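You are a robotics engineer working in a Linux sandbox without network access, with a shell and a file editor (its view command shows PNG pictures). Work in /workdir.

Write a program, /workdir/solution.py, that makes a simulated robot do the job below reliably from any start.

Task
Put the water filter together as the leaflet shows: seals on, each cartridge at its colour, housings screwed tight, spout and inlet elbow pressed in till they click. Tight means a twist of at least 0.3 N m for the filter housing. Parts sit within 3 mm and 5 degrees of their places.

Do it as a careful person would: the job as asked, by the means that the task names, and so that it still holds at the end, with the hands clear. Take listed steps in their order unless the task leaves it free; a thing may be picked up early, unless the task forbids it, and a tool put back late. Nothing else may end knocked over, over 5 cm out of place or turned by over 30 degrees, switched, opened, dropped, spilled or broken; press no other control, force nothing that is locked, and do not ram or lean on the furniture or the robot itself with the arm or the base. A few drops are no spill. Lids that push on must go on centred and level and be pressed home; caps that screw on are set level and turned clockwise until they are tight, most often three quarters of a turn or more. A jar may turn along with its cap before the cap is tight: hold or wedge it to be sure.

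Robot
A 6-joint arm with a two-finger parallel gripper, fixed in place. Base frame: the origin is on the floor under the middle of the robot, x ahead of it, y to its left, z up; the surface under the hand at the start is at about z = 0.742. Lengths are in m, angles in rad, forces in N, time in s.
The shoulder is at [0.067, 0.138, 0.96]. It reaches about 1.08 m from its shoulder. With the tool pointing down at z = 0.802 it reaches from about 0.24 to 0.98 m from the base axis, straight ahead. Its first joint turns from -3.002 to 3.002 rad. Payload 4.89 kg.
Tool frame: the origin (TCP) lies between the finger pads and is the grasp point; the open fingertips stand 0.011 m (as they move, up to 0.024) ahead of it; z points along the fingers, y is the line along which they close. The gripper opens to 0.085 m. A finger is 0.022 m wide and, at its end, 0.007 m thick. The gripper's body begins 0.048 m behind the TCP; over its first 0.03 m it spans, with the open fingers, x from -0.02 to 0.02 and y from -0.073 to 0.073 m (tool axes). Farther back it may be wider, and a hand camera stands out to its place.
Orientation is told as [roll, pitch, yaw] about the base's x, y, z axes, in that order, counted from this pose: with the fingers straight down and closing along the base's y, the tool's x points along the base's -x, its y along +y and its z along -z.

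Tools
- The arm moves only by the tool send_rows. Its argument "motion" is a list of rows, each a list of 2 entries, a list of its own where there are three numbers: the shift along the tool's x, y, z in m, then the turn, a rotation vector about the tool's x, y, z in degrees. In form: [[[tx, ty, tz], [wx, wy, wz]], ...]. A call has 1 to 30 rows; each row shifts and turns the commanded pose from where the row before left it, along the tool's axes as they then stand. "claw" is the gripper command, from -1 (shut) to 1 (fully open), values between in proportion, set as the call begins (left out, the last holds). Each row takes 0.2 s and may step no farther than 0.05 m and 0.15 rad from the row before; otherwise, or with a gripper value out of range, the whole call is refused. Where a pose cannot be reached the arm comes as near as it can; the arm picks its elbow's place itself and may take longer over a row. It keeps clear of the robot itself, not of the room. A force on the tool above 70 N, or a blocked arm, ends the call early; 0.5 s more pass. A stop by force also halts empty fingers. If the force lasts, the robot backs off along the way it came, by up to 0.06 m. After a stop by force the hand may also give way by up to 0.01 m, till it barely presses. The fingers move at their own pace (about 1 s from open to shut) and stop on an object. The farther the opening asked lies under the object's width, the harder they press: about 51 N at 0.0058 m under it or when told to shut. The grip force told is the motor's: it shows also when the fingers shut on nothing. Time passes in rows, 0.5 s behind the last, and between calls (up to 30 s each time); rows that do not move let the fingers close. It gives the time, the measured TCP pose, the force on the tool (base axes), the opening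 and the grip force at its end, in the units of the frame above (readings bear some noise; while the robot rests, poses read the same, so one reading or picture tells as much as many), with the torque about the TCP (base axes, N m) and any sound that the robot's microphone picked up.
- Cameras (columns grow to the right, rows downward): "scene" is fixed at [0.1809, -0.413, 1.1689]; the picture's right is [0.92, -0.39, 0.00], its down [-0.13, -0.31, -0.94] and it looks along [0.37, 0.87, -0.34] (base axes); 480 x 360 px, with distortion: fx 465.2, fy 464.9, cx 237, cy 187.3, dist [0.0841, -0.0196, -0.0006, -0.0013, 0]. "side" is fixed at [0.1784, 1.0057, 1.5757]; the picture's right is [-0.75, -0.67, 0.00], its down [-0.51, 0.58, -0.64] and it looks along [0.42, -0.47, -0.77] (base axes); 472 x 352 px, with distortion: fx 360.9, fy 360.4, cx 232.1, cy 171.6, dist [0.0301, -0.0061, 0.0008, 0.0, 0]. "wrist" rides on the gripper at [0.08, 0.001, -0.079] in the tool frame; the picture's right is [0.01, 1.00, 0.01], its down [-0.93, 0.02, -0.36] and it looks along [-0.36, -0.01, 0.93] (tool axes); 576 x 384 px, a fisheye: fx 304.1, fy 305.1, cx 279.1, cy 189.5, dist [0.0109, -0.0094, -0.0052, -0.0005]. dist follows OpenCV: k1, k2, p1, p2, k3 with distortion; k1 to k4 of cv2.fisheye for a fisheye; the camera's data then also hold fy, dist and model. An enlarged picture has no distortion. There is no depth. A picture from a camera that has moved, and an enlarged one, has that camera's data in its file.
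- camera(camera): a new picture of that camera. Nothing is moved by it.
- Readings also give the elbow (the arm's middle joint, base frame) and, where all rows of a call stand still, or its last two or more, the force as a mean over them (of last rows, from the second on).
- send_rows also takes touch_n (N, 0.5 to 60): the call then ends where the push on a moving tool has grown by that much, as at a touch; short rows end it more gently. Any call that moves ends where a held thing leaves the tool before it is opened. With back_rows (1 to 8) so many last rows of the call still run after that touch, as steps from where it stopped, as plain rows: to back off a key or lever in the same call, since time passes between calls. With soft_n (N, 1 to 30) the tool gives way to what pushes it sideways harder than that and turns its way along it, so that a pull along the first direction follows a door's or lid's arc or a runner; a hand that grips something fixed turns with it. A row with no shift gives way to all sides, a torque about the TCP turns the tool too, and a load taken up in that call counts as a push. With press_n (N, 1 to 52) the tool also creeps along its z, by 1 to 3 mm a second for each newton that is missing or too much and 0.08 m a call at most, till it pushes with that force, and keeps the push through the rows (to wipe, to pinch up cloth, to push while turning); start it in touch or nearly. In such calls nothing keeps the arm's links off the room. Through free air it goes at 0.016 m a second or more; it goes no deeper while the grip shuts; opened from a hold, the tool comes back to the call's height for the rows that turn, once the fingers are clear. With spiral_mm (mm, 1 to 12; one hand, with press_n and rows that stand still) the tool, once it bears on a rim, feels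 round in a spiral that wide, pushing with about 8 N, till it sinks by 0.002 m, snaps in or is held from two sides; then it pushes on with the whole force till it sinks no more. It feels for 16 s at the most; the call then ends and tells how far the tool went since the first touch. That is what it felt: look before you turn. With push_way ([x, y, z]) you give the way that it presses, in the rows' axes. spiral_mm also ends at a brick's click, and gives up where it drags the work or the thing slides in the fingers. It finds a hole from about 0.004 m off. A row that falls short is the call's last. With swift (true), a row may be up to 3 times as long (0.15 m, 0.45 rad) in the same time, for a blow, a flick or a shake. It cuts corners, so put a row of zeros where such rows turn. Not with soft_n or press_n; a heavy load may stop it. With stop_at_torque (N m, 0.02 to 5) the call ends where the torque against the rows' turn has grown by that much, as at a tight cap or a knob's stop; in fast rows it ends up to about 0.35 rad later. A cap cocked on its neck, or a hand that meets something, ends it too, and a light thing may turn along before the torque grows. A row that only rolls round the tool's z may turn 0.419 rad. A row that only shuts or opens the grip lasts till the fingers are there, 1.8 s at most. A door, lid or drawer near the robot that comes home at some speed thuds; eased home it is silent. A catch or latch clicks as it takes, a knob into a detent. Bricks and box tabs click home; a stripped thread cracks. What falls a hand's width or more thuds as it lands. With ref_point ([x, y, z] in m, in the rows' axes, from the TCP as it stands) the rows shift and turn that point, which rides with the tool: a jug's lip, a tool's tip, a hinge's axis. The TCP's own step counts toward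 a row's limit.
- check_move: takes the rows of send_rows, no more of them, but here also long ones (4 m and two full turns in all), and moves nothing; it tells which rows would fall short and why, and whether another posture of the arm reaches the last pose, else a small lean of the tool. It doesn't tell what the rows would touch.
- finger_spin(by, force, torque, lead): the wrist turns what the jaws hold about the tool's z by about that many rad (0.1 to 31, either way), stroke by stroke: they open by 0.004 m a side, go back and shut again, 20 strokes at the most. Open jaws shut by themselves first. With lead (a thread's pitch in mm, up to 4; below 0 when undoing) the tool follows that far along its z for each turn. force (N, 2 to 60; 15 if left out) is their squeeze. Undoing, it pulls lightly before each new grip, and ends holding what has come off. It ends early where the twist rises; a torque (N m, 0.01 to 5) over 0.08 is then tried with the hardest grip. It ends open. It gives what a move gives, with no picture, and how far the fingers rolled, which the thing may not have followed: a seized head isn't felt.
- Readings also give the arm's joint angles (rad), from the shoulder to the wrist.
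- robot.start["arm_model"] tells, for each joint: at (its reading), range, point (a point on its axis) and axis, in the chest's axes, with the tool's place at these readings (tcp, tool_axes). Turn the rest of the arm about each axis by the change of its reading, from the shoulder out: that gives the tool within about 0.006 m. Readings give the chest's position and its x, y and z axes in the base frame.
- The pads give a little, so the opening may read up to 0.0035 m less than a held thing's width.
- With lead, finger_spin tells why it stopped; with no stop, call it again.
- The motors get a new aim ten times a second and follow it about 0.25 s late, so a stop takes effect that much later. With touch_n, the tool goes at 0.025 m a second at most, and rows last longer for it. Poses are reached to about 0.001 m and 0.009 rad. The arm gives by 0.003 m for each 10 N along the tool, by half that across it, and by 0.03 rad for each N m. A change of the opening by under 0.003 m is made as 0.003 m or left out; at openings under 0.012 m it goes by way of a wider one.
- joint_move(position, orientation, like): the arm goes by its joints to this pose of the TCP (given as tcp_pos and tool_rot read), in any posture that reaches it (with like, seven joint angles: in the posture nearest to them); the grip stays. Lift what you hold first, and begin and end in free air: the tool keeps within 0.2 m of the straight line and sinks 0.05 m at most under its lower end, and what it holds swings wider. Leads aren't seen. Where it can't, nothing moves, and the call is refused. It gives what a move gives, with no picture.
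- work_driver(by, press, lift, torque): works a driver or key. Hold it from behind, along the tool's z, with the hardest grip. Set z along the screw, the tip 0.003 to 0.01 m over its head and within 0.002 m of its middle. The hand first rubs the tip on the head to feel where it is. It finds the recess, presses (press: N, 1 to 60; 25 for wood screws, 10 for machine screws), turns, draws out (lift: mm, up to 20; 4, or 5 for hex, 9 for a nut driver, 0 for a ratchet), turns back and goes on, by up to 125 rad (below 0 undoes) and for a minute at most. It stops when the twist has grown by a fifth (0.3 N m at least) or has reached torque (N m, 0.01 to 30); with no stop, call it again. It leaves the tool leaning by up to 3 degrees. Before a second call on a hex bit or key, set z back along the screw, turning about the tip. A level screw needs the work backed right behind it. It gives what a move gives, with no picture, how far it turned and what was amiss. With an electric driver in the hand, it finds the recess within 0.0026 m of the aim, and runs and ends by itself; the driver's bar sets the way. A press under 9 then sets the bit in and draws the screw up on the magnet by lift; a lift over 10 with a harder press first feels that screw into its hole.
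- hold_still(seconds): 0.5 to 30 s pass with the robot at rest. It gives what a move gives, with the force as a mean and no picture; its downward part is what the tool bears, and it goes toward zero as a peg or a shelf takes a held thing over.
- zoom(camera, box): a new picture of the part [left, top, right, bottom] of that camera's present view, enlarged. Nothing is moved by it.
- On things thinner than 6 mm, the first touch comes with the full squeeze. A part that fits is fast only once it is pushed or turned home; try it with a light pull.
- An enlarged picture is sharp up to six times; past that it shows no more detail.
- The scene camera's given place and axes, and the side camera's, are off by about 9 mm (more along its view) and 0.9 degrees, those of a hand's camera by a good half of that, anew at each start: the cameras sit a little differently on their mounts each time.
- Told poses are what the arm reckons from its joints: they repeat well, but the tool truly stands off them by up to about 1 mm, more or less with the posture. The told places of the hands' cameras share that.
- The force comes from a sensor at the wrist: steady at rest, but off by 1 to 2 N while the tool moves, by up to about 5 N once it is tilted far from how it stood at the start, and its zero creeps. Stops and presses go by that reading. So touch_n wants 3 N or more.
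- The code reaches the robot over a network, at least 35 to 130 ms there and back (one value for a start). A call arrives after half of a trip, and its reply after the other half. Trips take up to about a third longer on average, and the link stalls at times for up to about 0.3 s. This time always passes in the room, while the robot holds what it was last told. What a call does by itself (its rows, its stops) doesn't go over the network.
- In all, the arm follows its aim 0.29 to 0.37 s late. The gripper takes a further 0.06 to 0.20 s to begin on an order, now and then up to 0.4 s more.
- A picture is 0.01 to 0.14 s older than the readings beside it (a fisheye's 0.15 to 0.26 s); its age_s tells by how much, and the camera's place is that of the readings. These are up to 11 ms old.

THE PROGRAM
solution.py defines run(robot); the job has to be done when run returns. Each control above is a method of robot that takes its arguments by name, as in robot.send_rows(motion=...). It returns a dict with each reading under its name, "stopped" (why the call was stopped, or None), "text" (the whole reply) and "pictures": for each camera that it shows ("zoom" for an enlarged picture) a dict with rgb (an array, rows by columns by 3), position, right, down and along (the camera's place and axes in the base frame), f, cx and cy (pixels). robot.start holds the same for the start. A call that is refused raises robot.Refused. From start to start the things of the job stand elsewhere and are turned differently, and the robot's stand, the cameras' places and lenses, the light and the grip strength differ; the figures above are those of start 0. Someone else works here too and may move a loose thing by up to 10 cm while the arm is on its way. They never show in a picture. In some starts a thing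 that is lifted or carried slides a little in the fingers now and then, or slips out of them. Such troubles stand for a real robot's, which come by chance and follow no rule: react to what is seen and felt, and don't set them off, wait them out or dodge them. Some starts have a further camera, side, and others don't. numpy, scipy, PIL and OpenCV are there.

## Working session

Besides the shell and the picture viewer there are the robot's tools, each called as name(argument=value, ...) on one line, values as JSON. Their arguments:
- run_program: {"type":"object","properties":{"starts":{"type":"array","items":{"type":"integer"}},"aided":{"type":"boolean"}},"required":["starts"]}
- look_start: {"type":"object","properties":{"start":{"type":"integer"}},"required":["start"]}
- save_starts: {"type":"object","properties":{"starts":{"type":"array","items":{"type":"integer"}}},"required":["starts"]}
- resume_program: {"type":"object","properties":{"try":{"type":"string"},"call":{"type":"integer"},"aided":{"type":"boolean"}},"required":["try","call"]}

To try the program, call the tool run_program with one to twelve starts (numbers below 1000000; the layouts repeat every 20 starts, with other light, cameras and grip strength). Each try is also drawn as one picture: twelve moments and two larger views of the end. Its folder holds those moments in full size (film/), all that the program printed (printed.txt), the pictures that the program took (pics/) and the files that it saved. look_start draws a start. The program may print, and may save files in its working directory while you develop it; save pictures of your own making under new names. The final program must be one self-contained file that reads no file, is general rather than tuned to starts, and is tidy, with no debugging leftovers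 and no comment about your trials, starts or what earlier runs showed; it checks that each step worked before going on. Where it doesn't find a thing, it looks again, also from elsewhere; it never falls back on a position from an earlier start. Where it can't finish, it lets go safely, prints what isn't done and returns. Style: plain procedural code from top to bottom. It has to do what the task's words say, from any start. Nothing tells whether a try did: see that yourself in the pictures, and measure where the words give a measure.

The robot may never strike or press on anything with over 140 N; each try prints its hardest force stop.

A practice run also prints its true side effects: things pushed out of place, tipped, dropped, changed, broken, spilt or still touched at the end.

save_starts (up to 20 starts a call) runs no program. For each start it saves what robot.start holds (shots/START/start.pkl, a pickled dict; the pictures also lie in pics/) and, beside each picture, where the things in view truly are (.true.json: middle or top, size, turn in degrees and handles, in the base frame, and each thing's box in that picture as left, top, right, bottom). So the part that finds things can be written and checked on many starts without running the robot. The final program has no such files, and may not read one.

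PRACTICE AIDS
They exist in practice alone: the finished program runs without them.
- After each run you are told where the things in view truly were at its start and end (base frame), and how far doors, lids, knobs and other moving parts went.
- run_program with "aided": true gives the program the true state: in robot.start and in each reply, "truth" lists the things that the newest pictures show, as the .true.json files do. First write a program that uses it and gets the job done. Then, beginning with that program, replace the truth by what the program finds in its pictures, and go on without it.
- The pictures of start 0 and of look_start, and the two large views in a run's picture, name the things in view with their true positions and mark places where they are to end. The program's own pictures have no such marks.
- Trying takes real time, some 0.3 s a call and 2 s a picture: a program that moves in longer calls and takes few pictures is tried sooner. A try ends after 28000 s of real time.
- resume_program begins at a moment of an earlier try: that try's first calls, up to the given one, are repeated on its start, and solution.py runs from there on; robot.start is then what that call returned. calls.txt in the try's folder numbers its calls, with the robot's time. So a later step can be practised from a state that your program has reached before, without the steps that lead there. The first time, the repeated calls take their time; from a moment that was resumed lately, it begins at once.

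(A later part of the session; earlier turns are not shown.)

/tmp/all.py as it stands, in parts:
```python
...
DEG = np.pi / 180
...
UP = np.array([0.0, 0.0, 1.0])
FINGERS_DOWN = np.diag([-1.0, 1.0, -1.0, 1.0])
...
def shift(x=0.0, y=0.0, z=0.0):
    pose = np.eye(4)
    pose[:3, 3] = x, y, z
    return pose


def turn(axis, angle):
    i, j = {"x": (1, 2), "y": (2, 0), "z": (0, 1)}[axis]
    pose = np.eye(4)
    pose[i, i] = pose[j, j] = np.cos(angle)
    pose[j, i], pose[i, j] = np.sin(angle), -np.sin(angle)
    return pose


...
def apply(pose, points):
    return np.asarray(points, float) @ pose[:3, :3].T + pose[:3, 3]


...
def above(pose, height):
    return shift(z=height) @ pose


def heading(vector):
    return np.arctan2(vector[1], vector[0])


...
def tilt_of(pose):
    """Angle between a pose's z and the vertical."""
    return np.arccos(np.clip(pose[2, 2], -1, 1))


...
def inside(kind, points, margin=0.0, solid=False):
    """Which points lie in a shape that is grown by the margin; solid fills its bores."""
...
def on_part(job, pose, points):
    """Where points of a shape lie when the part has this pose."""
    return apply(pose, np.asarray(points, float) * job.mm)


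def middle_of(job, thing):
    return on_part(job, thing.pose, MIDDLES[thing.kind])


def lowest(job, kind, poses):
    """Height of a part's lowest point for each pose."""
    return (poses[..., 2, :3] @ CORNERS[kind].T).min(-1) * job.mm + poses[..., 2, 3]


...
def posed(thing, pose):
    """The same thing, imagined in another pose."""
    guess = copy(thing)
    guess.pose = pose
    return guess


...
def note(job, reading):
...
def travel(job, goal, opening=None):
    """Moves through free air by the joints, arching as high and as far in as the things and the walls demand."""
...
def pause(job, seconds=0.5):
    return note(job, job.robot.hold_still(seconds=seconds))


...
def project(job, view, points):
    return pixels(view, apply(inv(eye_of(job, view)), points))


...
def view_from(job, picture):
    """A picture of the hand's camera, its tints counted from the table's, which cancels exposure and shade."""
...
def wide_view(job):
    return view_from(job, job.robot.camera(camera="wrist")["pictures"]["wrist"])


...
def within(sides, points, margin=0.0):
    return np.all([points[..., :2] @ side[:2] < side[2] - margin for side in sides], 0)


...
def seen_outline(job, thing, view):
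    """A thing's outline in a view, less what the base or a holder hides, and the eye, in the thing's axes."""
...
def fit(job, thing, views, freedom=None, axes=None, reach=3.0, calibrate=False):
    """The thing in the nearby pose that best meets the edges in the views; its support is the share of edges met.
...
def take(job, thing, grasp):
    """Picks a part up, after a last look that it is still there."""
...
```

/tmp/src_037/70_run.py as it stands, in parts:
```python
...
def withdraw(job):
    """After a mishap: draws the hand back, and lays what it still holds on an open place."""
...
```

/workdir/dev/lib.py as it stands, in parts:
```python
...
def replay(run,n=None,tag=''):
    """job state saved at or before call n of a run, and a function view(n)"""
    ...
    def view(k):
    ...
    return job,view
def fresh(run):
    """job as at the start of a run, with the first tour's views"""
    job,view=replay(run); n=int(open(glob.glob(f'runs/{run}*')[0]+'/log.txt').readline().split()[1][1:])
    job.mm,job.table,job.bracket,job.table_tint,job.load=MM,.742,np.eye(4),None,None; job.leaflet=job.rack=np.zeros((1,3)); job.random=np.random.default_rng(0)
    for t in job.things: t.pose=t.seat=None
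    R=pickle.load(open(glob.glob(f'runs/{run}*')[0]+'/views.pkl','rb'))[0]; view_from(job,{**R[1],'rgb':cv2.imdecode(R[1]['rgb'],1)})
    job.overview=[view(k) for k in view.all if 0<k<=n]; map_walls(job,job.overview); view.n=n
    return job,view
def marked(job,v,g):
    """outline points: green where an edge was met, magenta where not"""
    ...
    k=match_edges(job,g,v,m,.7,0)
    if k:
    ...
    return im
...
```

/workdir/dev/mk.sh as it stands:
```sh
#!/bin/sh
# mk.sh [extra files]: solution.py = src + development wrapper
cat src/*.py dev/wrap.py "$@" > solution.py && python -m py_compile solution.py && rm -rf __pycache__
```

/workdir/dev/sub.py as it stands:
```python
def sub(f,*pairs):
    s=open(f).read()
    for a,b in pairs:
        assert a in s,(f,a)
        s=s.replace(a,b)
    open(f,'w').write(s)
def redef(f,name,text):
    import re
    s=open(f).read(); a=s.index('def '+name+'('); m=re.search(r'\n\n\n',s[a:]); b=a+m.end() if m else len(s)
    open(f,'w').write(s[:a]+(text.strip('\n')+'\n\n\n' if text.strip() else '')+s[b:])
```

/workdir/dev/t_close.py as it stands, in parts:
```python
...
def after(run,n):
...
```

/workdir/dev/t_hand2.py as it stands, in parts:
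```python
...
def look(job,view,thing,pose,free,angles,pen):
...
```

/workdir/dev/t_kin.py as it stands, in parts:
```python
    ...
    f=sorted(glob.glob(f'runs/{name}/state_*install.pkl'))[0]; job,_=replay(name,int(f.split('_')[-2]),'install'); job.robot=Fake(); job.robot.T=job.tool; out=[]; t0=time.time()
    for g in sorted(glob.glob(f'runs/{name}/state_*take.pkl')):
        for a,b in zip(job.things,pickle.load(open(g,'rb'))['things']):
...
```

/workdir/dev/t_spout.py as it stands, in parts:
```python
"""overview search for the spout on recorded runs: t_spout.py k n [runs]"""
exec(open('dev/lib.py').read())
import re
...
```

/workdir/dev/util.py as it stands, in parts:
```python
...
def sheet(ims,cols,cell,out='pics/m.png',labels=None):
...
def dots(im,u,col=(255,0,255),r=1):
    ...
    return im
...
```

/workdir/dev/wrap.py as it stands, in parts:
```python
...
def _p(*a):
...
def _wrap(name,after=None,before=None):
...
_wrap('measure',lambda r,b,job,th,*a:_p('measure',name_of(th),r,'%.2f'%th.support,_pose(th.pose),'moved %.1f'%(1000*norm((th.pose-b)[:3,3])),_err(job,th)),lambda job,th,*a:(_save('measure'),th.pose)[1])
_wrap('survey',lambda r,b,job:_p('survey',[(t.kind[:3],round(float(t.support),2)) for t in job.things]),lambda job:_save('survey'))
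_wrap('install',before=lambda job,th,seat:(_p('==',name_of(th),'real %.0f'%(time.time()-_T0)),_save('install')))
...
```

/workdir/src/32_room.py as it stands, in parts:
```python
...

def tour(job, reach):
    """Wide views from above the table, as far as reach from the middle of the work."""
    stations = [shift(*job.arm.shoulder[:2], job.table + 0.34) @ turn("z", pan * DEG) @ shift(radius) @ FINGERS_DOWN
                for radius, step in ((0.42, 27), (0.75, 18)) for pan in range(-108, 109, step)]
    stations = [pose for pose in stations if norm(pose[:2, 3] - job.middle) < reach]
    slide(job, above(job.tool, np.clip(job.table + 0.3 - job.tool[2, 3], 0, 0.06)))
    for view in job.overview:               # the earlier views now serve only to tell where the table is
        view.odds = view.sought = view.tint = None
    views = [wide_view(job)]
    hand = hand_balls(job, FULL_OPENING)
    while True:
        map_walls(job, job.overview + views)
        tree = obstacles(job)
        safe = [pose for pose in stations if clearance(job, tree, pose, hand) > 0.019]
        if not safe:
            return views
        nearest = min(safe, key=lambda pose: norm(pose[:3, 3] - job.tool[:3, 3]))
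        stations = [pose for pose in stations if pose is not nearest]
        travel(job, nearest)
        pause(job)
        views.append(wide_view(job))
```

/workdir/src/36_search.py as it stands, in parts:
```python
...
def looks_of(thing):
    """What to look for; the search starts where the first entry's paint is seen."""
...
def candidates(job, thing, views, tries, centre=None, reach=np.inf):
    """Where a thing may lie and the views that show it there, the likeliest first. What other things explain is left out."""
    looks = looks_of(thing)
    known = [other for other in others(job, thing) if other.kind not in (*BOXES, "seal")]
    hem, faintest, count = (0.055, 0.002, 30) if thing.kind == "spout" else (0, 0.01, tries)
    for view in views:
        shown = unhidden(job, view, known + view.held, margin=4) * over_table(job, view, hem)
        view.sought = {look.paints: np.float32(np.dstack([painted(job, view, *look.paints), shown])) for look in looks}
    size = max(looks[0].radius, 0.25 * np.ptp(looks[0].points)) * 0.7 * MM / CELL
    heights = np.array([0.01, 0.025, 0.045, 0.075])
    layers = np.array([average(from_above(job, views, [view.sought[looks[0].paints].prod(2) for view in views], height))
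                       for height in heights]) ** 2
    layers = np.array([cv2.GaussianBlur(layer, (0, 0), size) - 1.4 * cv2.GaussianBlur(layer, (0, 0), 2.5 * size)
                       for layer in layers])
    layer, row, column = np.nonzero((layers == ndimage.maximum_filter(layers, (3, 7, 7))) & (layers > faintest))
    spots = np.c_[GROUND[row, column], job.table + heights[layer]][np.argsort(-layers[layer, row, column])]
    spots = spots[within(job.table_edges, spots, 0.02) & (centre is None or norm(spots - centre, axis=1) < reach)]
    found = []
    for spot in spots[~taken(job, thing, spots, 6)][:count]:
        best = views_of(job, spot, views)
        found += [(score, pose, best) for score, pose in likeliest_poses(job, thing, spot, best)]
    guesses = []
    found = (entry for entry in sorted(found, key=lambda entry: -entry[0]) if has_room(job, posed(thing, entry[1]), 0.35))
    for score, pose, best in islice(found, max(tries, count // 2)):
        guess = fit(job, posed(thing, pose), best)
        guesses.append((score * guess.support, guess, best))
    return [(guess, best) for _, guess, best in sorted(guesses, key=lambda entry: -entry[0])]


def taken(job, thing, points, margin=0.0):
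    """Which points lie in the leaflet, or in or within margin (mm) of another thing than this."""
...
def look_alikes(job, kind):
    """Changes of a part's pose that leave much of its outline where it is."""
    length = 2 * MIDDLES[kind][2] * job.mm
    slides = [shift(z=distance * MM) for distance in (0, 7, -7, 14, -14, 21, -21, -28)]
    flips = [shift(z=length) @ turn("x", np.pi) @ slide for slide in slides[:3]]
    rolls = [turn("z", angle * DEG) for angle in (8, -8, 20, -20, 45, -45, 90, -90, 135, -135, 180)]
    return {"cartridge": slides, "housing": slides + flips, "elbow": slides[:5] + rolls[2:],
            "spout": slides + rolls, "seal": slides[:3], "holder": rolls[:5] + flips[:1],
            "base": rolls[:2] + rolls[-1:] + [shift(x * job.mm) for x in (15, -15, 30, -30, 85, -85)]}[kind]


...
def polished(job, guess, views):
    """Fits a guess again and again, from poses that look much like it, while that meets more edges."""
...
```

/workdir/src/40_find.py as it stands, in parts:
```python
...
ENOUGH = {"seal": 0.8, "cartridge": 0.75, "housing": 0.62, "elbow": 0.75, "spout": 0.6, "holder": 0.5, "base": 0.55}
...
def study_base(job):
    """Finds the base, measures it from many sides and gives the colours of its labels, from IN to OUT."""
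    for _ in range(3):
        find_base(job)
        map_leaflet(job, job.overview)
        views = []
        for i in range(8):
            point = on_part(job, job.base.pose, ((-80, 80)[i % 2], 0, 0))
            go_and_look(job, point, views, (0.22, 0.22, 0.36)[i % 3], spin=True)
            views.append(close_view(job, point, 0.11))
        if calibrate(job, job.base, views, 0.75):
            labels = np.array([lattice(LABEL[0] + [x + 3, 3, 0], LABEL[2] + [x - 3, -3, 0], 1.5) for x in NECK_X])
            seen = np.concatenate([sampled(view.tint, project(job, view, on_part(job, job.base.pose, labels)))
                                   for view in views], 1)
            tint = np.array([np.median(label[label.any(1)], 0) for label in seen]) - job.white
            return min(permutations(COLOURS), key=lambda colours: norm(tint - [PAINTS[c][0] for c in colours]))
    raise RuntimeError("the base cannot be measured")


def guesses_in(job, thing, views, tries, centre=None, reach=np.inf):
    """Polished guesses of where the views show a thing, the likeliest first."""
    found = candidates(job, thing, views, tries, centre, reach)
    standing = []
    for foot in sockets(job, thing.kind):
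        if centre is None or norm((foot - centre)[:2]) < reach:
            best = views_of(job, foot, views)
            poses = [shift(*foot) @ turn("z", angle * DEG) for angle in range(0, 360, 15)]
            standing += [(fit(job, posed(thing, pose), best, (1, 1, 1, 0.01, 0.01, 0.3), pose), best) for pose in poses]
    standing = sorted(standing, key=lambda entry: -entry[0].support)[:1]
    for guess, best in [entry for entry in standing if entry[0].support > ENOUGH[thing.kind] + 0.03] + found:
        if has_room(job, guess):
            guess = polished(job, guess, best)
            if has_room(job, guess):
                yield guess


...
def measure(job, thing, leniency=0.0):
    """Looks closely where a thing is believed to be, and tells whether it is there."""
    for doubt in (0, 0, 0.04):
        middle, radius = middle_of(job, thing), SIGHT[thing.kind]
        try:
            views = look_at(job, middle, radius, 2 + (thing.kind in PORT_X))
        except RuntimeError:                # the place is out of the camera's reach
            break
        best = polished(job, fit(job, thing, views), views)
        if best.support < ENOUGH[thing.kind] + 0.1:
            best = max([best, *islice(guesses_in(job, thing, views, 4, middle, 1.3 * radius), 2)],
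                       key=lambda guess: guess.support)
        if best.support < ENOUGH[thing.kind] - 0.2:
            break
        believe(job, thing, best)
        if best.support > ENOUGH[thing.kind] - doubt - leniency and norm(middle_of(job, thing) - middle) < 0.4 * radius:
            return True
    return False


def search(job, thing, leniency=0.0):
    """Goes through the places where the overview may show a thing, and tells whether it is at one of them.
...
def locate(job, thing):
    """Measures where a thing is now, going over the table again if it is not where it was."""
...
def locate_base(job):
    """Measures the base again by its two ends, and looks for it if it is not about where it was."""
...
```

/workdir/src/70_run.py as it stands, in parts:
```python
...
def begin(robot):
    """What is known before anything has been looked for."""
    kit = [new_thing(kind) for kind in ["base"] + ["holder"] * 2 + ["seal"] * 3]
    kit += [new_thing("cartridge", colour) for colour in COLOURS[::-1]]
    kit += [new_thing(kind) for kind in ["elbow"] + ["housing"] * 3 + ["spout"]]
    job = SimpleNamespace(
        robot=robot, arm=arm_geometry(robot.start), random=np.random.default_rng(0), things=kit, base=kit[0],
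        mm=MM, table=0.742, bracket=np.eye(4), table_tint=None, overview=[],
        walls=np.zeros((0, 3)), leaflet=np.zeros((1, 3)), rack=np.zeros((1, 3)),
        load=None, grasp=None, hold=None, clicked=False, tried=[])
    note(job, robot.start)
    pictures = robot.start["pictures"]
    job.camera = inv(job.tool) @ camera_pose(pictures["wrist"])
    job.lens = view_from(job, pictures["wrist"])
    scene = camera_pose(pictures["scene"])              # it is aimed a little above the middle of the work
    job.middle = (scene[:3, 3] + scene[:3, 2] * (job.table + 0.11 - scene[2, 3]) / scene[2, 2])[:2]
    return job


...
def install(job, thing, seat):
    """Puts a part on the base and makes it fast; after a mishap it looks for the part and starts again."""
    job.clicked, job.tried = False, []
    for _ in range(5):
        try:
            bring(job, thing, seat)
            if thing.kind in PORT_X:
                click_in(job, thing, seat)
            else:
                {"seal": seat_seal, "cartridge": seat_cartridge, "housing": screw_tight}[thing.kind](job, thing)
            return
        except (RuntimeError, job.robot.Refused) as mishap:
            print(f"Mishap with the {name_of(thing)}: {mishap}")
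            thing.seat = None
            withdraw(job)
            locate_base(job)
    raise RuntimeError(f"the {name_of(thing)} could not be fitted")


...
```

```bash
cd /workdir; cp -r src /tmp/src_039; cat > /tmp/e.py <<'E'
exec(open('dev/sub.py').read())
sub('src/36_search.py',
('''"seal": slides[:3], "holder": rolls[:5] + flips[:1],
''','''"seal": slides[:3], "holder": rolls[:7] + [flips[0], flips[0] @ rolls[6]],
'''),
('''        guess = fit(job, posed(thing, pose), best)
        guesses.append(''','''        guess = fit(job, posed(thing, pose), best)
        guess.pose = above(guess.pose, max(job.table - lowest(job, thing.kind, guess.pose), 0))
        guesses.append('''))
redef('src/36_search.py','has_room','''
def can_rest(job, guess):
    """Whether a thing can be there: over the table, and no higher than the rack, a holder or the base would bear it."""
    middle = middle_of(job, guess)
    on_base = job.base.pose is not None and inside("base", apply(inv(job.base.pose), middle) / job.mm * (1 - UP), 20)
    height = (lowest(job, guess.kind, guess.pose) - job.table) / job.mm
    return within(job.table_edges, middle, -0.005) and -8 < height < (60 if on_base else 30)


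def has_room(job, guess, overlap=0.2):
    """Whether a thing can rest there without being inside another."""
    core = on_part(job, guess.pose, np.vstack([look.points for look in looks_of(guess)]))
    return can_rest(job, guess) and taken(job, guess, core, 3).mean() < overlap
''')
sub('src/40_find.py',
('''        best = polished(job, fit(job, thing, views), views)
        if best.support < ENOUGH''','''        best = polished(job, fit(job, thing, views), views)
        best.support *= can_rest(job, best)
        if best.support < ENOUGH'''))
E
python /tmp/e.py
cat > /tmp/a.py <<'E'
exec(open('dev/lib.py').read())
import re,gc
# heights / edge distances of all well-measured things
rows={}
for d in sorted(glob.glob('runs/03[0479]_start*')):
    for f in sorted(glob.glob(d+'/state_*take.pkl')):
        job=SimpleNamespace(**pickle.load(open(f,'rb')))
        if not hasattr(job,'table_edges'): continue
        for t in job.things:
            if t.pose is not None and t.seat is None:
                m=middle_of(job,t); rows.setdefault(t.kind,set()).add((round((lowest(job,t.kind,t.pose)-job.table)/job.mm),round(1e3*(job.table_edges[:,2]-job.table_edges[:,:2]@m[:2]).min()),d[-3:]))
for k,R in rows.items(): print(k,'high',sorted(R)[-6:],'low',sorted(R)[:3],'edge',sorted(R,key=lambda r:r[1])[:4])
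for d in sorted(glob.glob('runs/03[0479]_start*')):
    for l in open(d+'/log.txt'):
        if 'measure holder' in l:
            n=int(l.split()[1][1:]); job,view=replay(d[5:],n-1,'measure'); n0=int(job.file.split('_')[-2]); V=view.after(n0,2)
            p=np.array(list(map(float,re.search(r'\((.*)\)',l)[1].split())))/1e3
            th=min([t for t in job.things if t.kind=='holder' and t.pose is not None],key=lambda t:norm(t.pose[:3,3]-p))
            b=polished(job,fit(job,th,V),V); print(d[-3:],l.strip()[:70],'-> %.2f h%.0f t%.0f'%(b.support,heading(b.pose[:3,0])/DEG%180,tilt_of(b.pose)/DEG)); gc.collect()
E
python /tmp/a.py
```

```text
base high [(0, 353, '214'), (0, 366, '220'), (0, 367, '220'), (0, 368, '140'), (0, 546, '227'), (0, 553, '227')] low [(0, 151, '210'), (0, 183, '223'), (0, 209, '210')] edge [(0, 151, '210'), (0, 183, '223'), (0, 209, '210'), (0, 210, '210')]
holder high [(1, 353, '207'), (1, 356, '149'), (1, 372, '138'), (1, 375, '227'), (1, 381, '227'), (2, 291, '208')] low [(-2, 327, '210'), (-2, 332, '143'), (-2, 333, '143')] edge [(0, 148, '220'), (0, 150, '140'), (0, 154, '140'), (0, 215, '223')]
seal high [(19, 327, '226'), (19, 335, '226'), (19, 339, '206'), (19, 373, '212'), (36, 185, '203'), (36, 186, '203')] low [(10, 315, '209'), (10, 326, '149'), (10, 344, '151')] edge [(36, 185, '203'), (36, 186, '203'), (16, 271, '139'), (14, 273, '139')]
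cartridge high [(1, 321, '149'), (1, 358, '147'), (1, 358, '152'), (1, 360, '147'), (1, 369, '207'), (32, 234, '227')] low [(-8, 182, '206'), (-4, 94, '221'), (-4, 99, '221')] edge [(-2, 43, '152'), (-1, 43, '221'), (0, 93, '221'), (-4, 94, '221')]
elbow high [(14, 348, '217'), (14, 380, '238'), (14, 386, '238'), (14, 401, '138'), (15, 215, '215'), (15, 348, '137')] low [(-1, 121, '143'), (-1, 208, '220'), (-1, 253, '217')] edge [(-1, 121, '143'), (0, 121, '143'), (0, 124, '223'), (0, 132, '223')]
housing high [(4, 272, '145'), (4, 287, '239'), (38, 271, '227'), (38, 402, '227'), (43, -19, '238'), (43, -17, '238')] low [(-4, 314, '139'), (-3, 204, '215'), (-3, 216, '212')] edge [(43, -19, '238'), (43, -17, '238'), (1, 70, '210'), (1, 97, '202')]
spout high [(14, 337, '149'), (15, 392, '221'), (15, 412, '221'), (19, 406, '201'), (30, 393, '201'), (32, 385, '207')] low [(-5, 103, '149'), (-4, 154, '220'), (-3, 154, '220')] edge [(7, 50, '139'), (-1, 102, '149'), (-5, 103, '149'), (-1, 106, '209')]
144 117 c70 measure holder True 0.77 (605.1 -216.5 736.4) t0 moved 0.8 -> 0.79 h133 t0
144 130 c78 measure holder True 0.77 (871.2 -20.5 736.5) t0 moved 7.8 -> 0.77 h125 t0
149 113 c75 measure holder True 0.85 (881.3 -450.3 739.9) t1 moved 1.3 -> 0.86 h78 t1
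204 123 c71 measure holder True 0.80 (870.2 -21.6 735.5) t0 moved 6.7 -> 0.80 h125 t0
204 134 c79 measure holder True 0.82 (603.8 -217.0 735.7) t1 moved 6.7 -> 0.84 h133 t0
209 122 c78 measure holder True 0.62 (878.5 -445.6 775.6) t180 moved 35.4 -> 0.82 h78 t0
210 121 c71 measure holder True 0.77 (723.6 105.5 748.6) t0 moved 1.2 -> 0.77 h61 t0
210 133 c79 measure holder True 0.66 (601.4 561.6 777.9) t180 moved 2.0 -> 0.65 h48 t179
212 113 c67 measure holder True 0.70 (784.4 123.0 742.1) t1 moved 6.1 -> 0.69 h108 t1
215 122 c75 measure holder True 0.63 (962.9 207.1 740.1) t0 moved 5.8 -> 0.63 h103 t0
216 125 c75 measure holder True 0.85 (931.2 146.2 738.4) t1 moved 1.3 -> 0.85 h94 t1
217 108 c71 measure holder True 0.75 (780.1 250.5 740.8) t0 moved 4.7 -> 0.74 h91 t0
224 123 c70 measure holder True 0.51 (866.4 -21.5 768.0) t180 moved 32.2 -> 0.70 h125 t1
224 140 c78 measure holder True 0.72 (604.2 -216.8 736.1) t0 moved 1.5 -> 0.67 h133 t0
229 150 c95 measure holder False 0.42 (878.6 -445.1 743.2) t4 moved 6.3 -> 0.80 h78 t0
229 164 c103 measure holder True 0.57 (877.6 -446.5 775.2) t180 moved 35.8 -> 0.80 h78 t1
```

```bash
cd /workdir; cat > /tmp/e.py <<'E'
exec(open('dev/sub.py').read())
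sub('src/36_search.py',('(60 if on_base else 30)','(60 if on_base else 35)'))
sub('src/32_room.py',
('''def tour(job, reach):
    """Wide views from above the table, as far as reach from the middle of the work."""
    stations = [shift(*job.arm.shoulder[:2], job.table + 0.34) @ turn("z", pan * DEG) @ shift(radius) @ FINGERS_DOWN
                for radius, step in ((0.42, 27), (0.75, 18)) for pan in range(-108, 109, step)]
''','''def station(job, pan, radius):
    return shift(*job.arm.shoulder[:2], job.table + 0.34) @ turn("z", pan) @ shift(radius) @ FINGERS_DOWN


def first_look(job):
    """The first picture sets the table's tint, so it is taken over the middle of the work."""
    way = job.middle - job.arm.shoulder[:2]
    travel(job, station(job, heading(way), np.clip(norm(way), 0.42, 0.55)))
    pause(job)
    job.lens = wide_view(job)


def tour(job, reach):
    """Wide views from above the table, as far as reach from the middle of the work."""
    stations = [station(job, pan * DEG, radius) for radius, step in ((0.42, 27), (0.75, 18)) for pan in range(-108, 109, step)]
'''))
sub('src/40_find.py',('# the place is out of the camera\'s reach','# the camera cannot be brought there'))
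s=open('src/40_find.py').read().rstrip('\n')+'''


def locate_near(job, place, *ignored):
    """Measures the loose things round a place again, and looks for those that are missing."""
    for thing in job.things[1:]:
        near = thing.pose is None or norm((middle_of(job, thing) - place)[:2]) < 0.25
        if near and thing.seat is None and all(thing is not other for other in ignored):
            with suppress(RuntimeError):
                locate(job, thing)


'''
s=s.replace('def locate_near(job, place, *ignored)','def locate_near(job, place, ignored)').replace('all(thing is not other for other in ignored)','thing is not ignored')
open('src/40_find.py','w').write(s)
sub('src/70_run.py',('''    job.lens = view_from(job, pictures["wrist"])
''',''),
('''            thing.seat = None
            withdraw(job)
            locate_base(job)
''','''            thing.seat, place = None, job.tool[:3, 3]
            withdraw(job)
            locate_base(job)
            locate_near(job, place, thing)
'''),
('''    try:
        labels =''','''    try:
        first_look(job)
        labels ='''))
E
python /tmp/e.py; grep -A22 "== spout" runs/039_start239/log.txt | cut -c1-200;  grep -A12 "== spout" runs/039_start237/log.txt | cut -c1-200; python - <<'E'
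import pickle,glob,numpy as np
for s in range(20):
    st=pickle.load(open(f'shots/{s}/start.pkl','rb')); print(s,st['tcp_pos'],st['tool_rot'],end=' | ')
E
cat dev/smoke.py | head -50
```

```text
1229 c745 == spout real 3165
1246 c757 measure spout True 0.65 (904.5 -174.9 739.3) t84 moved 1.4 
1246 c758 aside spout
1246 c758 take spout w 8 cost 1.0 tilt 10 awk 2.8
1304 c764 MISHAP the hand met something on its way ['bring', 'put_aside', 'take'] (850.4 -217.6 783.6) t170 0.02 [0.9, -0.1, 0.8]
1321 c776   base 0.99 moved 0.6 0.1deg 
1333 c788 measure spout True 0.72 (903.4 -174.9 738.9) t82 moved 1.2 
1333 c789 aside spout
1333 c789 take spout w 8 cost 1.0 tilt 0 awk 2.8
1392 c794 MISHAP the hand met something on its way ['bring', 'put_aside', 'take'] (847.0 -220.8 785.5) t180 0.02 [-0.5, -0.4, 2.9]
1409 c806   base 1.00 moved 0.3 -0.1deg 
1422 c818 measure spout True 0.70 (898.3 -170.8 739.7) t83 moved 6.6 
1422 c819 take spout w 22 cost 0.8 tilt 40 awk 2.4
1446 c830   taken dz -3.5 open 21.2
1456 c835   base moved False 0.87 83 [-0.4 -0.5 -0. ]
1456 c835   in hand  lean 43
1470 c842   seated (-0.3 -0.3 6.7) t0 [-0.2, -1.2, 0.7]
1481 c852   seated (-0.0 0.0 -0.3) t0 [0.0, -0.6, 0.0]
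1481 c852   turn 47.1 0.83
1501 c860   seated (-0.0 0.0 0.0) t0 [0.3, -0.6, -0.1]
1511 c870   seated (-0.0 -0.0 -0.3) t0 [0.5, -0.9, 0.4]
1511 c870   turn 3.5 0.85
1532 c880   seated (0.0 0.0 0.0) t0 [0.5, -0.9, -0.1]
1237 c732 == spout real 3123
1253 c744 measure spout True 0.79 (798.3 -186.1 750.7) t85 moved 0.4 
1253 c745 take spout w 22 cost 0.8 tilt 40 awk 3.1
1275 c756 MISHAP the fingers stopped short of their hold ['bring', 'take'] (783.4 -131.0 780.5) t140 0.0287 [-0.2, 0.2, 1.6]
1292 c768   base 0.94 moved 0.4 0.0deg 
1303 c780 measure spout True 0.79 (799.5 -184.5 748.2) t84 moved 3.2 
1303 c781 take spout w 8 cost 1.4 tilt 35 awk 2.9
1329 c794   taken dz -1.0 open 7.7
1335 c798   base moved False 0.95 155 [ 0.4  0.8 -0. ]
1335 c798   in hand  lean 50
1348 c805    bears [ 0.5  0.2 14.1] [ 0.  -0.9 12.6] at [2.9 5. ]
1359 c814    bears [ 2.  -1.6 14. ] [-0.2 -1.1 12.9] at [7.8 4.3]
1366 c819   seated (0.2 -1.8 5.4) t0 [1.8, -0.1, -1.0]
0 [0.5498, 0.1084, 1.0527] [0.0, 0.0, 0.002] | 1 [0.4654, 0.2248, 1.0853] [-0.002, 0.0, 0.002] | 2 [0.5466, 0.1271, 1.005] [-0.002, 0.0, -0.002] | 3 [0.2316, 0.3692, 0.9968] [0.0, 0.001, -0.002] | 4 [0.5358, -0.0333, 1.0924] [-0.002, 0.0, 0.0] | 5 [0.3608, -0.2607, 1.0499] [0.0, -0.002, 0.0] | 6 [0.5504, -0.1078, 1.0832] [0.0, 0.0, 0.0] | 7 [0.3981, -0.3283, 1.0559] [0.002, 0.0, 0.0] | 8 [0.4891, 0.2355, 1.0215] [0.0, 0.0, 0.0] | 9 [0.4101, -0.2371, 1.0177] [0.0, 0.0, 0.0] | 10 [0.5278, 0.1894, 1.064] [0.0, 0.0, 0.0] | 11 [0.5209, 0.2072, 1.0343] [0.0, 0.0, 0.0] | 12 [0.5644, -0.0434, 0.9992] [0.0, 0.0, 0.0] | 13 [0.4462, 0.2477, 1.0002] [0.002, 0.0, -0.002] | 14 [0.431, 0.2424, 1.0759] [0.0, -0.002, 0.002] | 15 [0.5661, -0.1257, 1.0023] [0.0, 0.0, 0.0] | 16 [0.56, 0.003, 1.0528] [0.0, 0.001, -0.002] | 17 [0.406, 0.287, 1.0427] [0.002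, 0.0, 0.0] | 18 [0.5387, -0.21, 1.0361] [0.0, 0.0, 0.0] | 19 [0.6097, -0.2098, 1.038] [0.0, 0.0, 0.0] | """Runs the handling code of solution.py against a kinematic dummy, to catch typos."""
import os,glob,pickle,sys,builtins,dis,types
src=open('solution.py').read(); run=glob.glob('/workdir/runs/023_start122')[0]; os.makedirs('/tmp/smoke',exist_ok=True); os.chdir('/tmp/smoke'); R_=run
code=compile(src,'solution.py','exec'); exec(code)
def names(c):
    for i in dis.get_instructions(c):
        if i.opname in('LOAD_GLOBAL','LOAD_NAME') and i.argval not in globals() and not hasattr(builtins,i.argval): print('UNDEFINED',i.argval,c.co_name)
    for k in c.co_consts:
        if isinstance(k,types.CodeType): names(k)
names(code)
if len(sys.argv)>1: sys.exit()
V=pickle.load(open(R_+'/views.pkl','rb')); P={k:{**v[1],'rgb':cv2.imdecode(v[1]['rgb'],1)} for k,v in (('wrist',V[0]),('zoom',V[-1]))}
st=pickle.load(open('/workdir/shots/0/start.pkl','rb'))
class Fake:
    class Refused(Exception): pass
    start={**st,'text':''}; op=.085
    def rd(s,stopped=None,text='',tq=0):
        e=Rotation.from_matrix((s.T@FINGERS_DOWN)[:3,:3]).as_euler('xyz'); j=joints_for(job.arm,s.T); j=job.joints if j is None else j; C=s.T@job.camera
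        return {'stopped':stopped,'text':text,'clock':0,'tcp_pos':s.T[:3,3],'tool_rot':e,'joint angles':np.insert(j,2,0),'opening':s.op,'ft_force':[0,0,0],'wrist_torque':[0,0,tq],'pictures':{k:{**p,'right':C[:3,0],'down':C[:3,1],'along':C[:3,2],'position':C[:3,3]} for k,p in P.items()}}
    def send_rows(s,motion,claw=None,**k):
        assert 0<len(motion)<=30
        for t,w in motion:
            assert norm(t)<=.05 and (norm(w)*DEG<=.15 or norm(w[:2])<.5 and norm(w)*DEG<=.419),(t,w)
            s.T=s.T@shift(*t)@twist(np.array(w)*DEG)
        if claw is not None: s.op=max((claw+1)/2*.085,job.hold.width if job.hold else 0)
        by=[f.name for f in traceback.extract_stack()]
        stop='touch_n' in k and ('push_home' in by or 'feel_for_seat' in by) or 'stop_at_torque' in k and np.random.rand()<.4
        if stop and 'stop_at_torque' in k: s.T=s.T@turn('z',-2)
        return s.rd('as was asked' if stop else None,'heard: snap'*(k.get('press_n',0)>30),np.random.rand()*.7)
    def check_move(s,motion):
        assert 0<len(motion)<=30
        L,A=(sum(norm(r[i]) for r in motion) for i in(0,1)); assert L<4 and A<720,(L,A)
        return {'text':'every row is in reach','stopped':None}
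    def hold_still(s,**k): return s.rd()
    camera=zoom=hold_still
fake=Fake(); job=begin(_Robot(fake)); vars(job).update(pickle.load(open(sorted(glob.glob(R_+'/state_*install.pkl'))[0],'rb'))); fake.T=job.tool
def fit(job,thing,*a,**k):
    r=copy(thing); r.support=.95; r.shown=100
    if thing.seat is not None and thing.kind=='seal': r.pose=job.base.pose@thing.seat
    _S.last=r; return r
ring_middle=lambda job:np.zeros(2); study_base=lambda job:COLOURS; survey=lambda job:None; begin=lambda robot:job
_run(job.robot); print(_S.n,'calls'); os.system('grep MISHAP log.txt')
```

```bash
cd /workdir; sed -n '761,765p;791,795p' runs/039_start239/all.txt | cut -c1-200; cat > /tmp/a.py <<'E'
exec(open('dev/lib.py').read())
ims=[]
for n,ks in((758,(749,753,757,763)),(819,(810,814,818,824))):
    job,view=replay('039_start239',n,'take'); th=job.things[-1]; print(job.table,on_part(job,th.pose,[[0,0,76],[0,0,92]]),[k for k in view.all if n-12<k<n+8])
    for k in [k for k in view.all if n-12<k<n+8 and k!=n]:
        v=view(k); im=marked(job,v,th)
        for h in job.things[1:3]: dots(im,project(job,v,on_part(job,h.pose,seen_outline(job,h,v)[0][:,:3])),(0,0,255),.8)
        ims.append(im)
sheet(ims,4,420)
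E
python /tmp/a.py
```

```text
761 send_rows {'motion': 5, 'claw': -0.52} [ 855.3 -213.4  819.2] [0.4, -0.7, 0.4] [0.12, 0.04, 0.01] 0.02 
762 hold_still {'seconds': 0.5} [ 855.3 -213.5  819.2] [0.6, -0.6, 0.2] [0.08, 0.08, 0.01] 0.02 
763 zoom {'camera': 'wrist', 'box': [122.26, 1.0, 491.81, 370.56]} [0] None None None 
764 send_rows {'motion': 9, 'touch_n': 6} [ 850.4 -217.6  783.6] [0.9, -0.1, 0.8] [0.06, 0.08, 0.02] 0.02 stopped in row 9: the force on the tool changed by as much a
765 hold_still {'seconds': 2} [ 850.4 -217.7  783.6] [0.6, -0.2, 0.4] [0.05, 0.09, 0.01] 0.02 
791 send_rows {'motion': 7, 'claw': -0.52} [ 846.5 -220.3  820.7] [0.0, -0.5, 0.2] [0.06, -0.01, 0.0] 0.02 
792 hold_still {'seconds': 0.5} [ 846.5 -220.3  820.7] [0.0, -0.2, 0.1] [0.03, -0.02, 0.01] 0.02 
793 zoom {'camera': 'wrist', 'box': [122.79, 1.0, 487.66, 365.87]} [0] None None None 
794 send_rows {'motion': 9, 'touch_n': 6} [ 847.  -220.8  785.5] [-0.5, -0.4, 2.9] [-0.01, -0.03, 0.02] 0.02 stopped in row 9: the force on the tool changed by as much a
795 hold_still {'seconds': 2} [ 847.  -220.9  785.5] [0.1, -0.3, 0.6] [0.01, 0.01, 0.01] 0.02 
0.7309489191794574 [[ 0.84659404 -0.21996712  0.74726197]
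 [ 0.83439415 -0.22945953  0.74893311]] [749, 753, 757, 758, 763]
0.7309489191794574 [[ 0.83706884 -0.21111119  0.74816259]
 [ 0.82416837 -0.21960618  0.7499371 ]] [810, 814, 818, 819, 823]
```

View /workdir/pics/m.png

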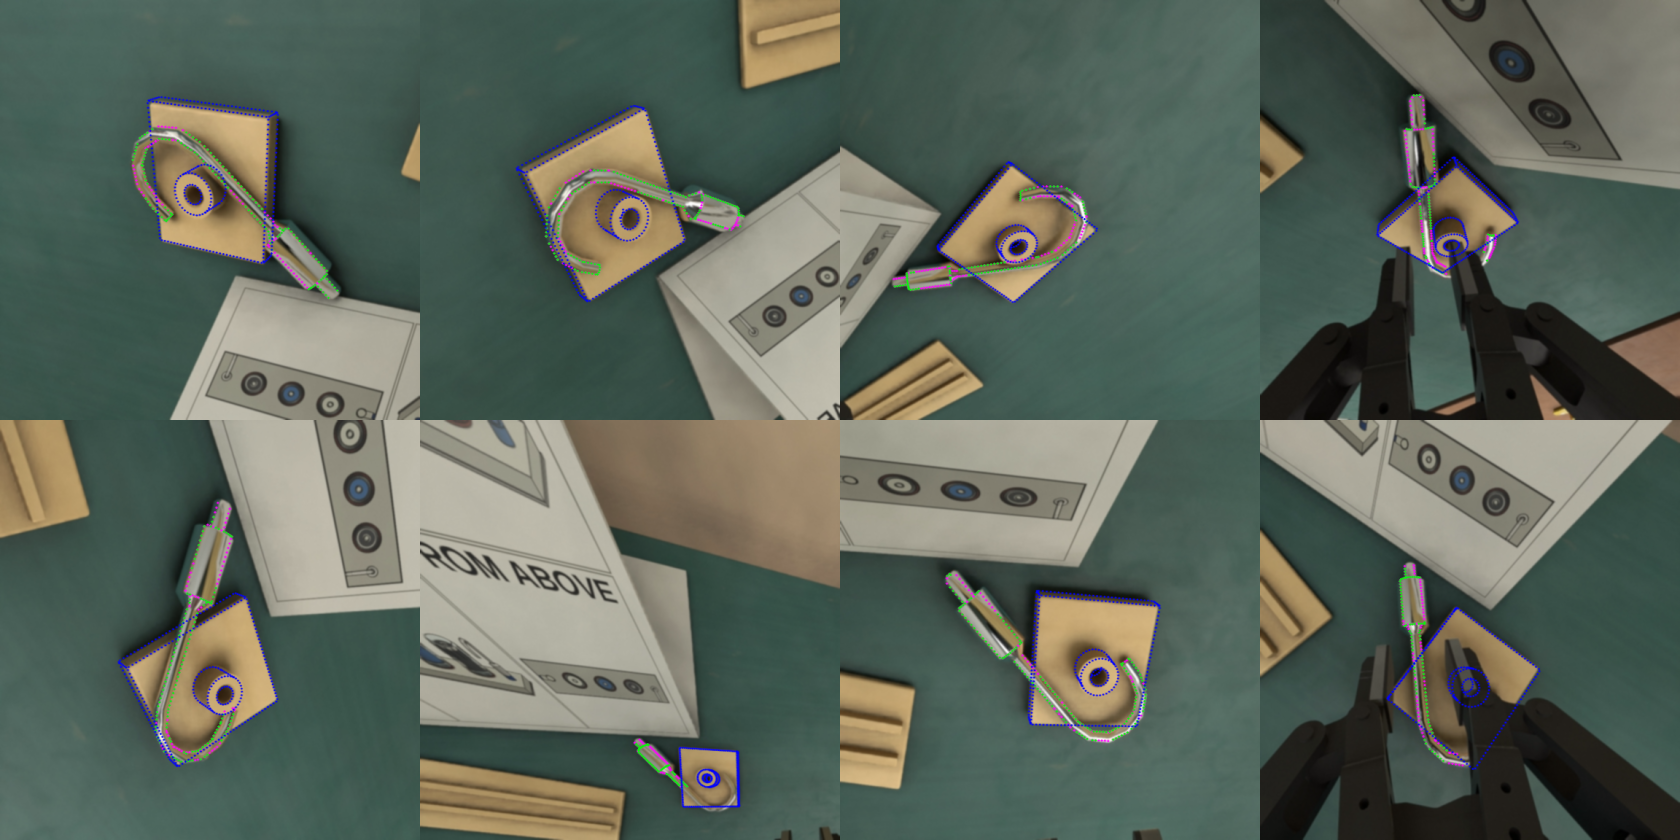

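```bash
cd /workdir; cat > /tmp/e.py <<'E'
exec(open('dev/sub.py').read())
sub('dev/wrap.py',("_wrap('survey',","_wrap('locate_near',before=lambda job,*a:_p('near'))\n_wrap('survey',"))
sub('dev/smoke.py',("fake.T=job.tool\n","fake.T=job.tool; job.lens=wide_view(job)\n"))
E
python /tmp/e.py; dev/mk.sh; python dev/smoke.py names; cat > /tmp/a.py <<'E'
exec(open('dev/lib.py').read())
# first_look against the kinematics, from every saved start and from 227's
class R:
    def check_move(s,motion): return {'text':'ok'}
for d in sorted(glob.glob('runs/03[479]_start*')):
    job,view=replay(d[5:],400,'survey'); r=pickle.load(open(d+'/views.pkl','rb'))[0]; note(job,{'text':'',**r[2]})
    for t in job.things: t.pose=None
    job.walls=np.zeros((0,3)); job.leaflet=job.rack=np.zeros((1,3)); job.table=.742; job.robot=R()
    out=[]
    follow=lambda job,route,opening=None: out.extend(route); pause=lambda job:None; wide_view=lambda job:None
    first_look(job); P=np.array([p[:3,3] for p in out]); print(d[-3:],np.round(job.tool[:3,3],2),np.round(P[-1],2),len(P),np.round(P[:,2].min(),2),end=' | ')
E
python /tmp/a.py; timeout 500 python dev/smoke.py | tail -5 | cut -c1-200
```

```text
200 [0.41 0.29 1.02] [0.48 0.35 1.08] 7 1.03 | 201 [ 0.58 -0.2   1.02] [0.6  0.09 1.08] 10 1.03 | 202 [ 0.56 -0.06  1.06] [ 0.6  -0.1   1.08] 3 1.07 | 203 [0.22 0.51 1.04] [0.54 0.15 1.08] 17 1.05 | 204 [ 0.45 -0.13  1.05] [0.6  0.1  1.08] 10 1.06 | 205 [ 0.44 -0.06  1.03] [ 0.33 -0.48  1.08] 15 1.03 | 206 [0.57 0.28 1.  ] [0.57 0.19 1.08] 5 1.02 | 207 [ 0.31 -0.4   1.04] [ 0.28 -0.5   1.08] 11 1.04 | 208 [0.62 0.07 1.08] [0.57 0.05 1.08] 3 1.08 | 209 [ 0.34 -0.43  1.03] [ 0.5  -0.33  1.08] 7 1.04 | 210 [0.39 0.45 1.1 ] [0.51 0.31 1.08] 7 1.08 | 211 [0.42 0.2  1.03] [ 0.61 -0.04  1.08] 11 1.04 | 212 [0.38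 0.47 1.04] [0.55 0.25 1.08] 10 1.05 | 213 [0.27 0.51 1.04] [0.51 0.32 1.08] 11 1.04 | 214 [0.56 0.06 1.02] [ 0.59 -0.16  1.08] 8 1.03 | 215 [ 0.45 -0.11  1.06] [ 0.57 -0.1   1.08] 5 1.07 | 216 [ 0.6  -0.15  1.05] [ 0.61 -0.06  1.08] 5 1.06 | 217 [0.31 0.34 1.08] [0.55 0.09 1.08] 12 1.08 | 218 [0.44 0.27 1.11] [ 0.61 -0.02  1.08] 12 1.08 | 219 [ 0.55 -0.05  1.01] [ 0.61 -0.04  1.08] 4 1.04 | 220 [0.61 0.04 1.03] [0.48 0.35 1.08] 11 1.03 | 221 [0.53 0.28 1.06] [0.59 0.13 1.08] 6 1.07 | 223 [0.39 0.35 1.03] [0.53 0.13 1.08] 9 1.04 | 224 [0.34 0.5  0.99] [0.61 0.07 1.08] 17 1.0 | 226 [ 0.5  -0.15  1.04] [0.55 0.25 1.08] 14 1.05 | 227 [0.65 0.09 1.07] [ 0.28 -0.51  1.08] 23 1.07 | 229 [ 0.59 -0.1   1.07] [ 0.49 -0.34  1.08] 9 1.08 | 237 [0.53 0.21 1.06] [0.54 0.07 1.08] 6 1.07 | 238 [ 0.56 -0.06  1.06] [ 0.61 -0.05  1.08] 3 1.07 | 239 [ 0.41 -0.27  1.01] [ 0.61 -0.05  1.08] 11 1.02 | The water filter is assembled.
760 calls
```

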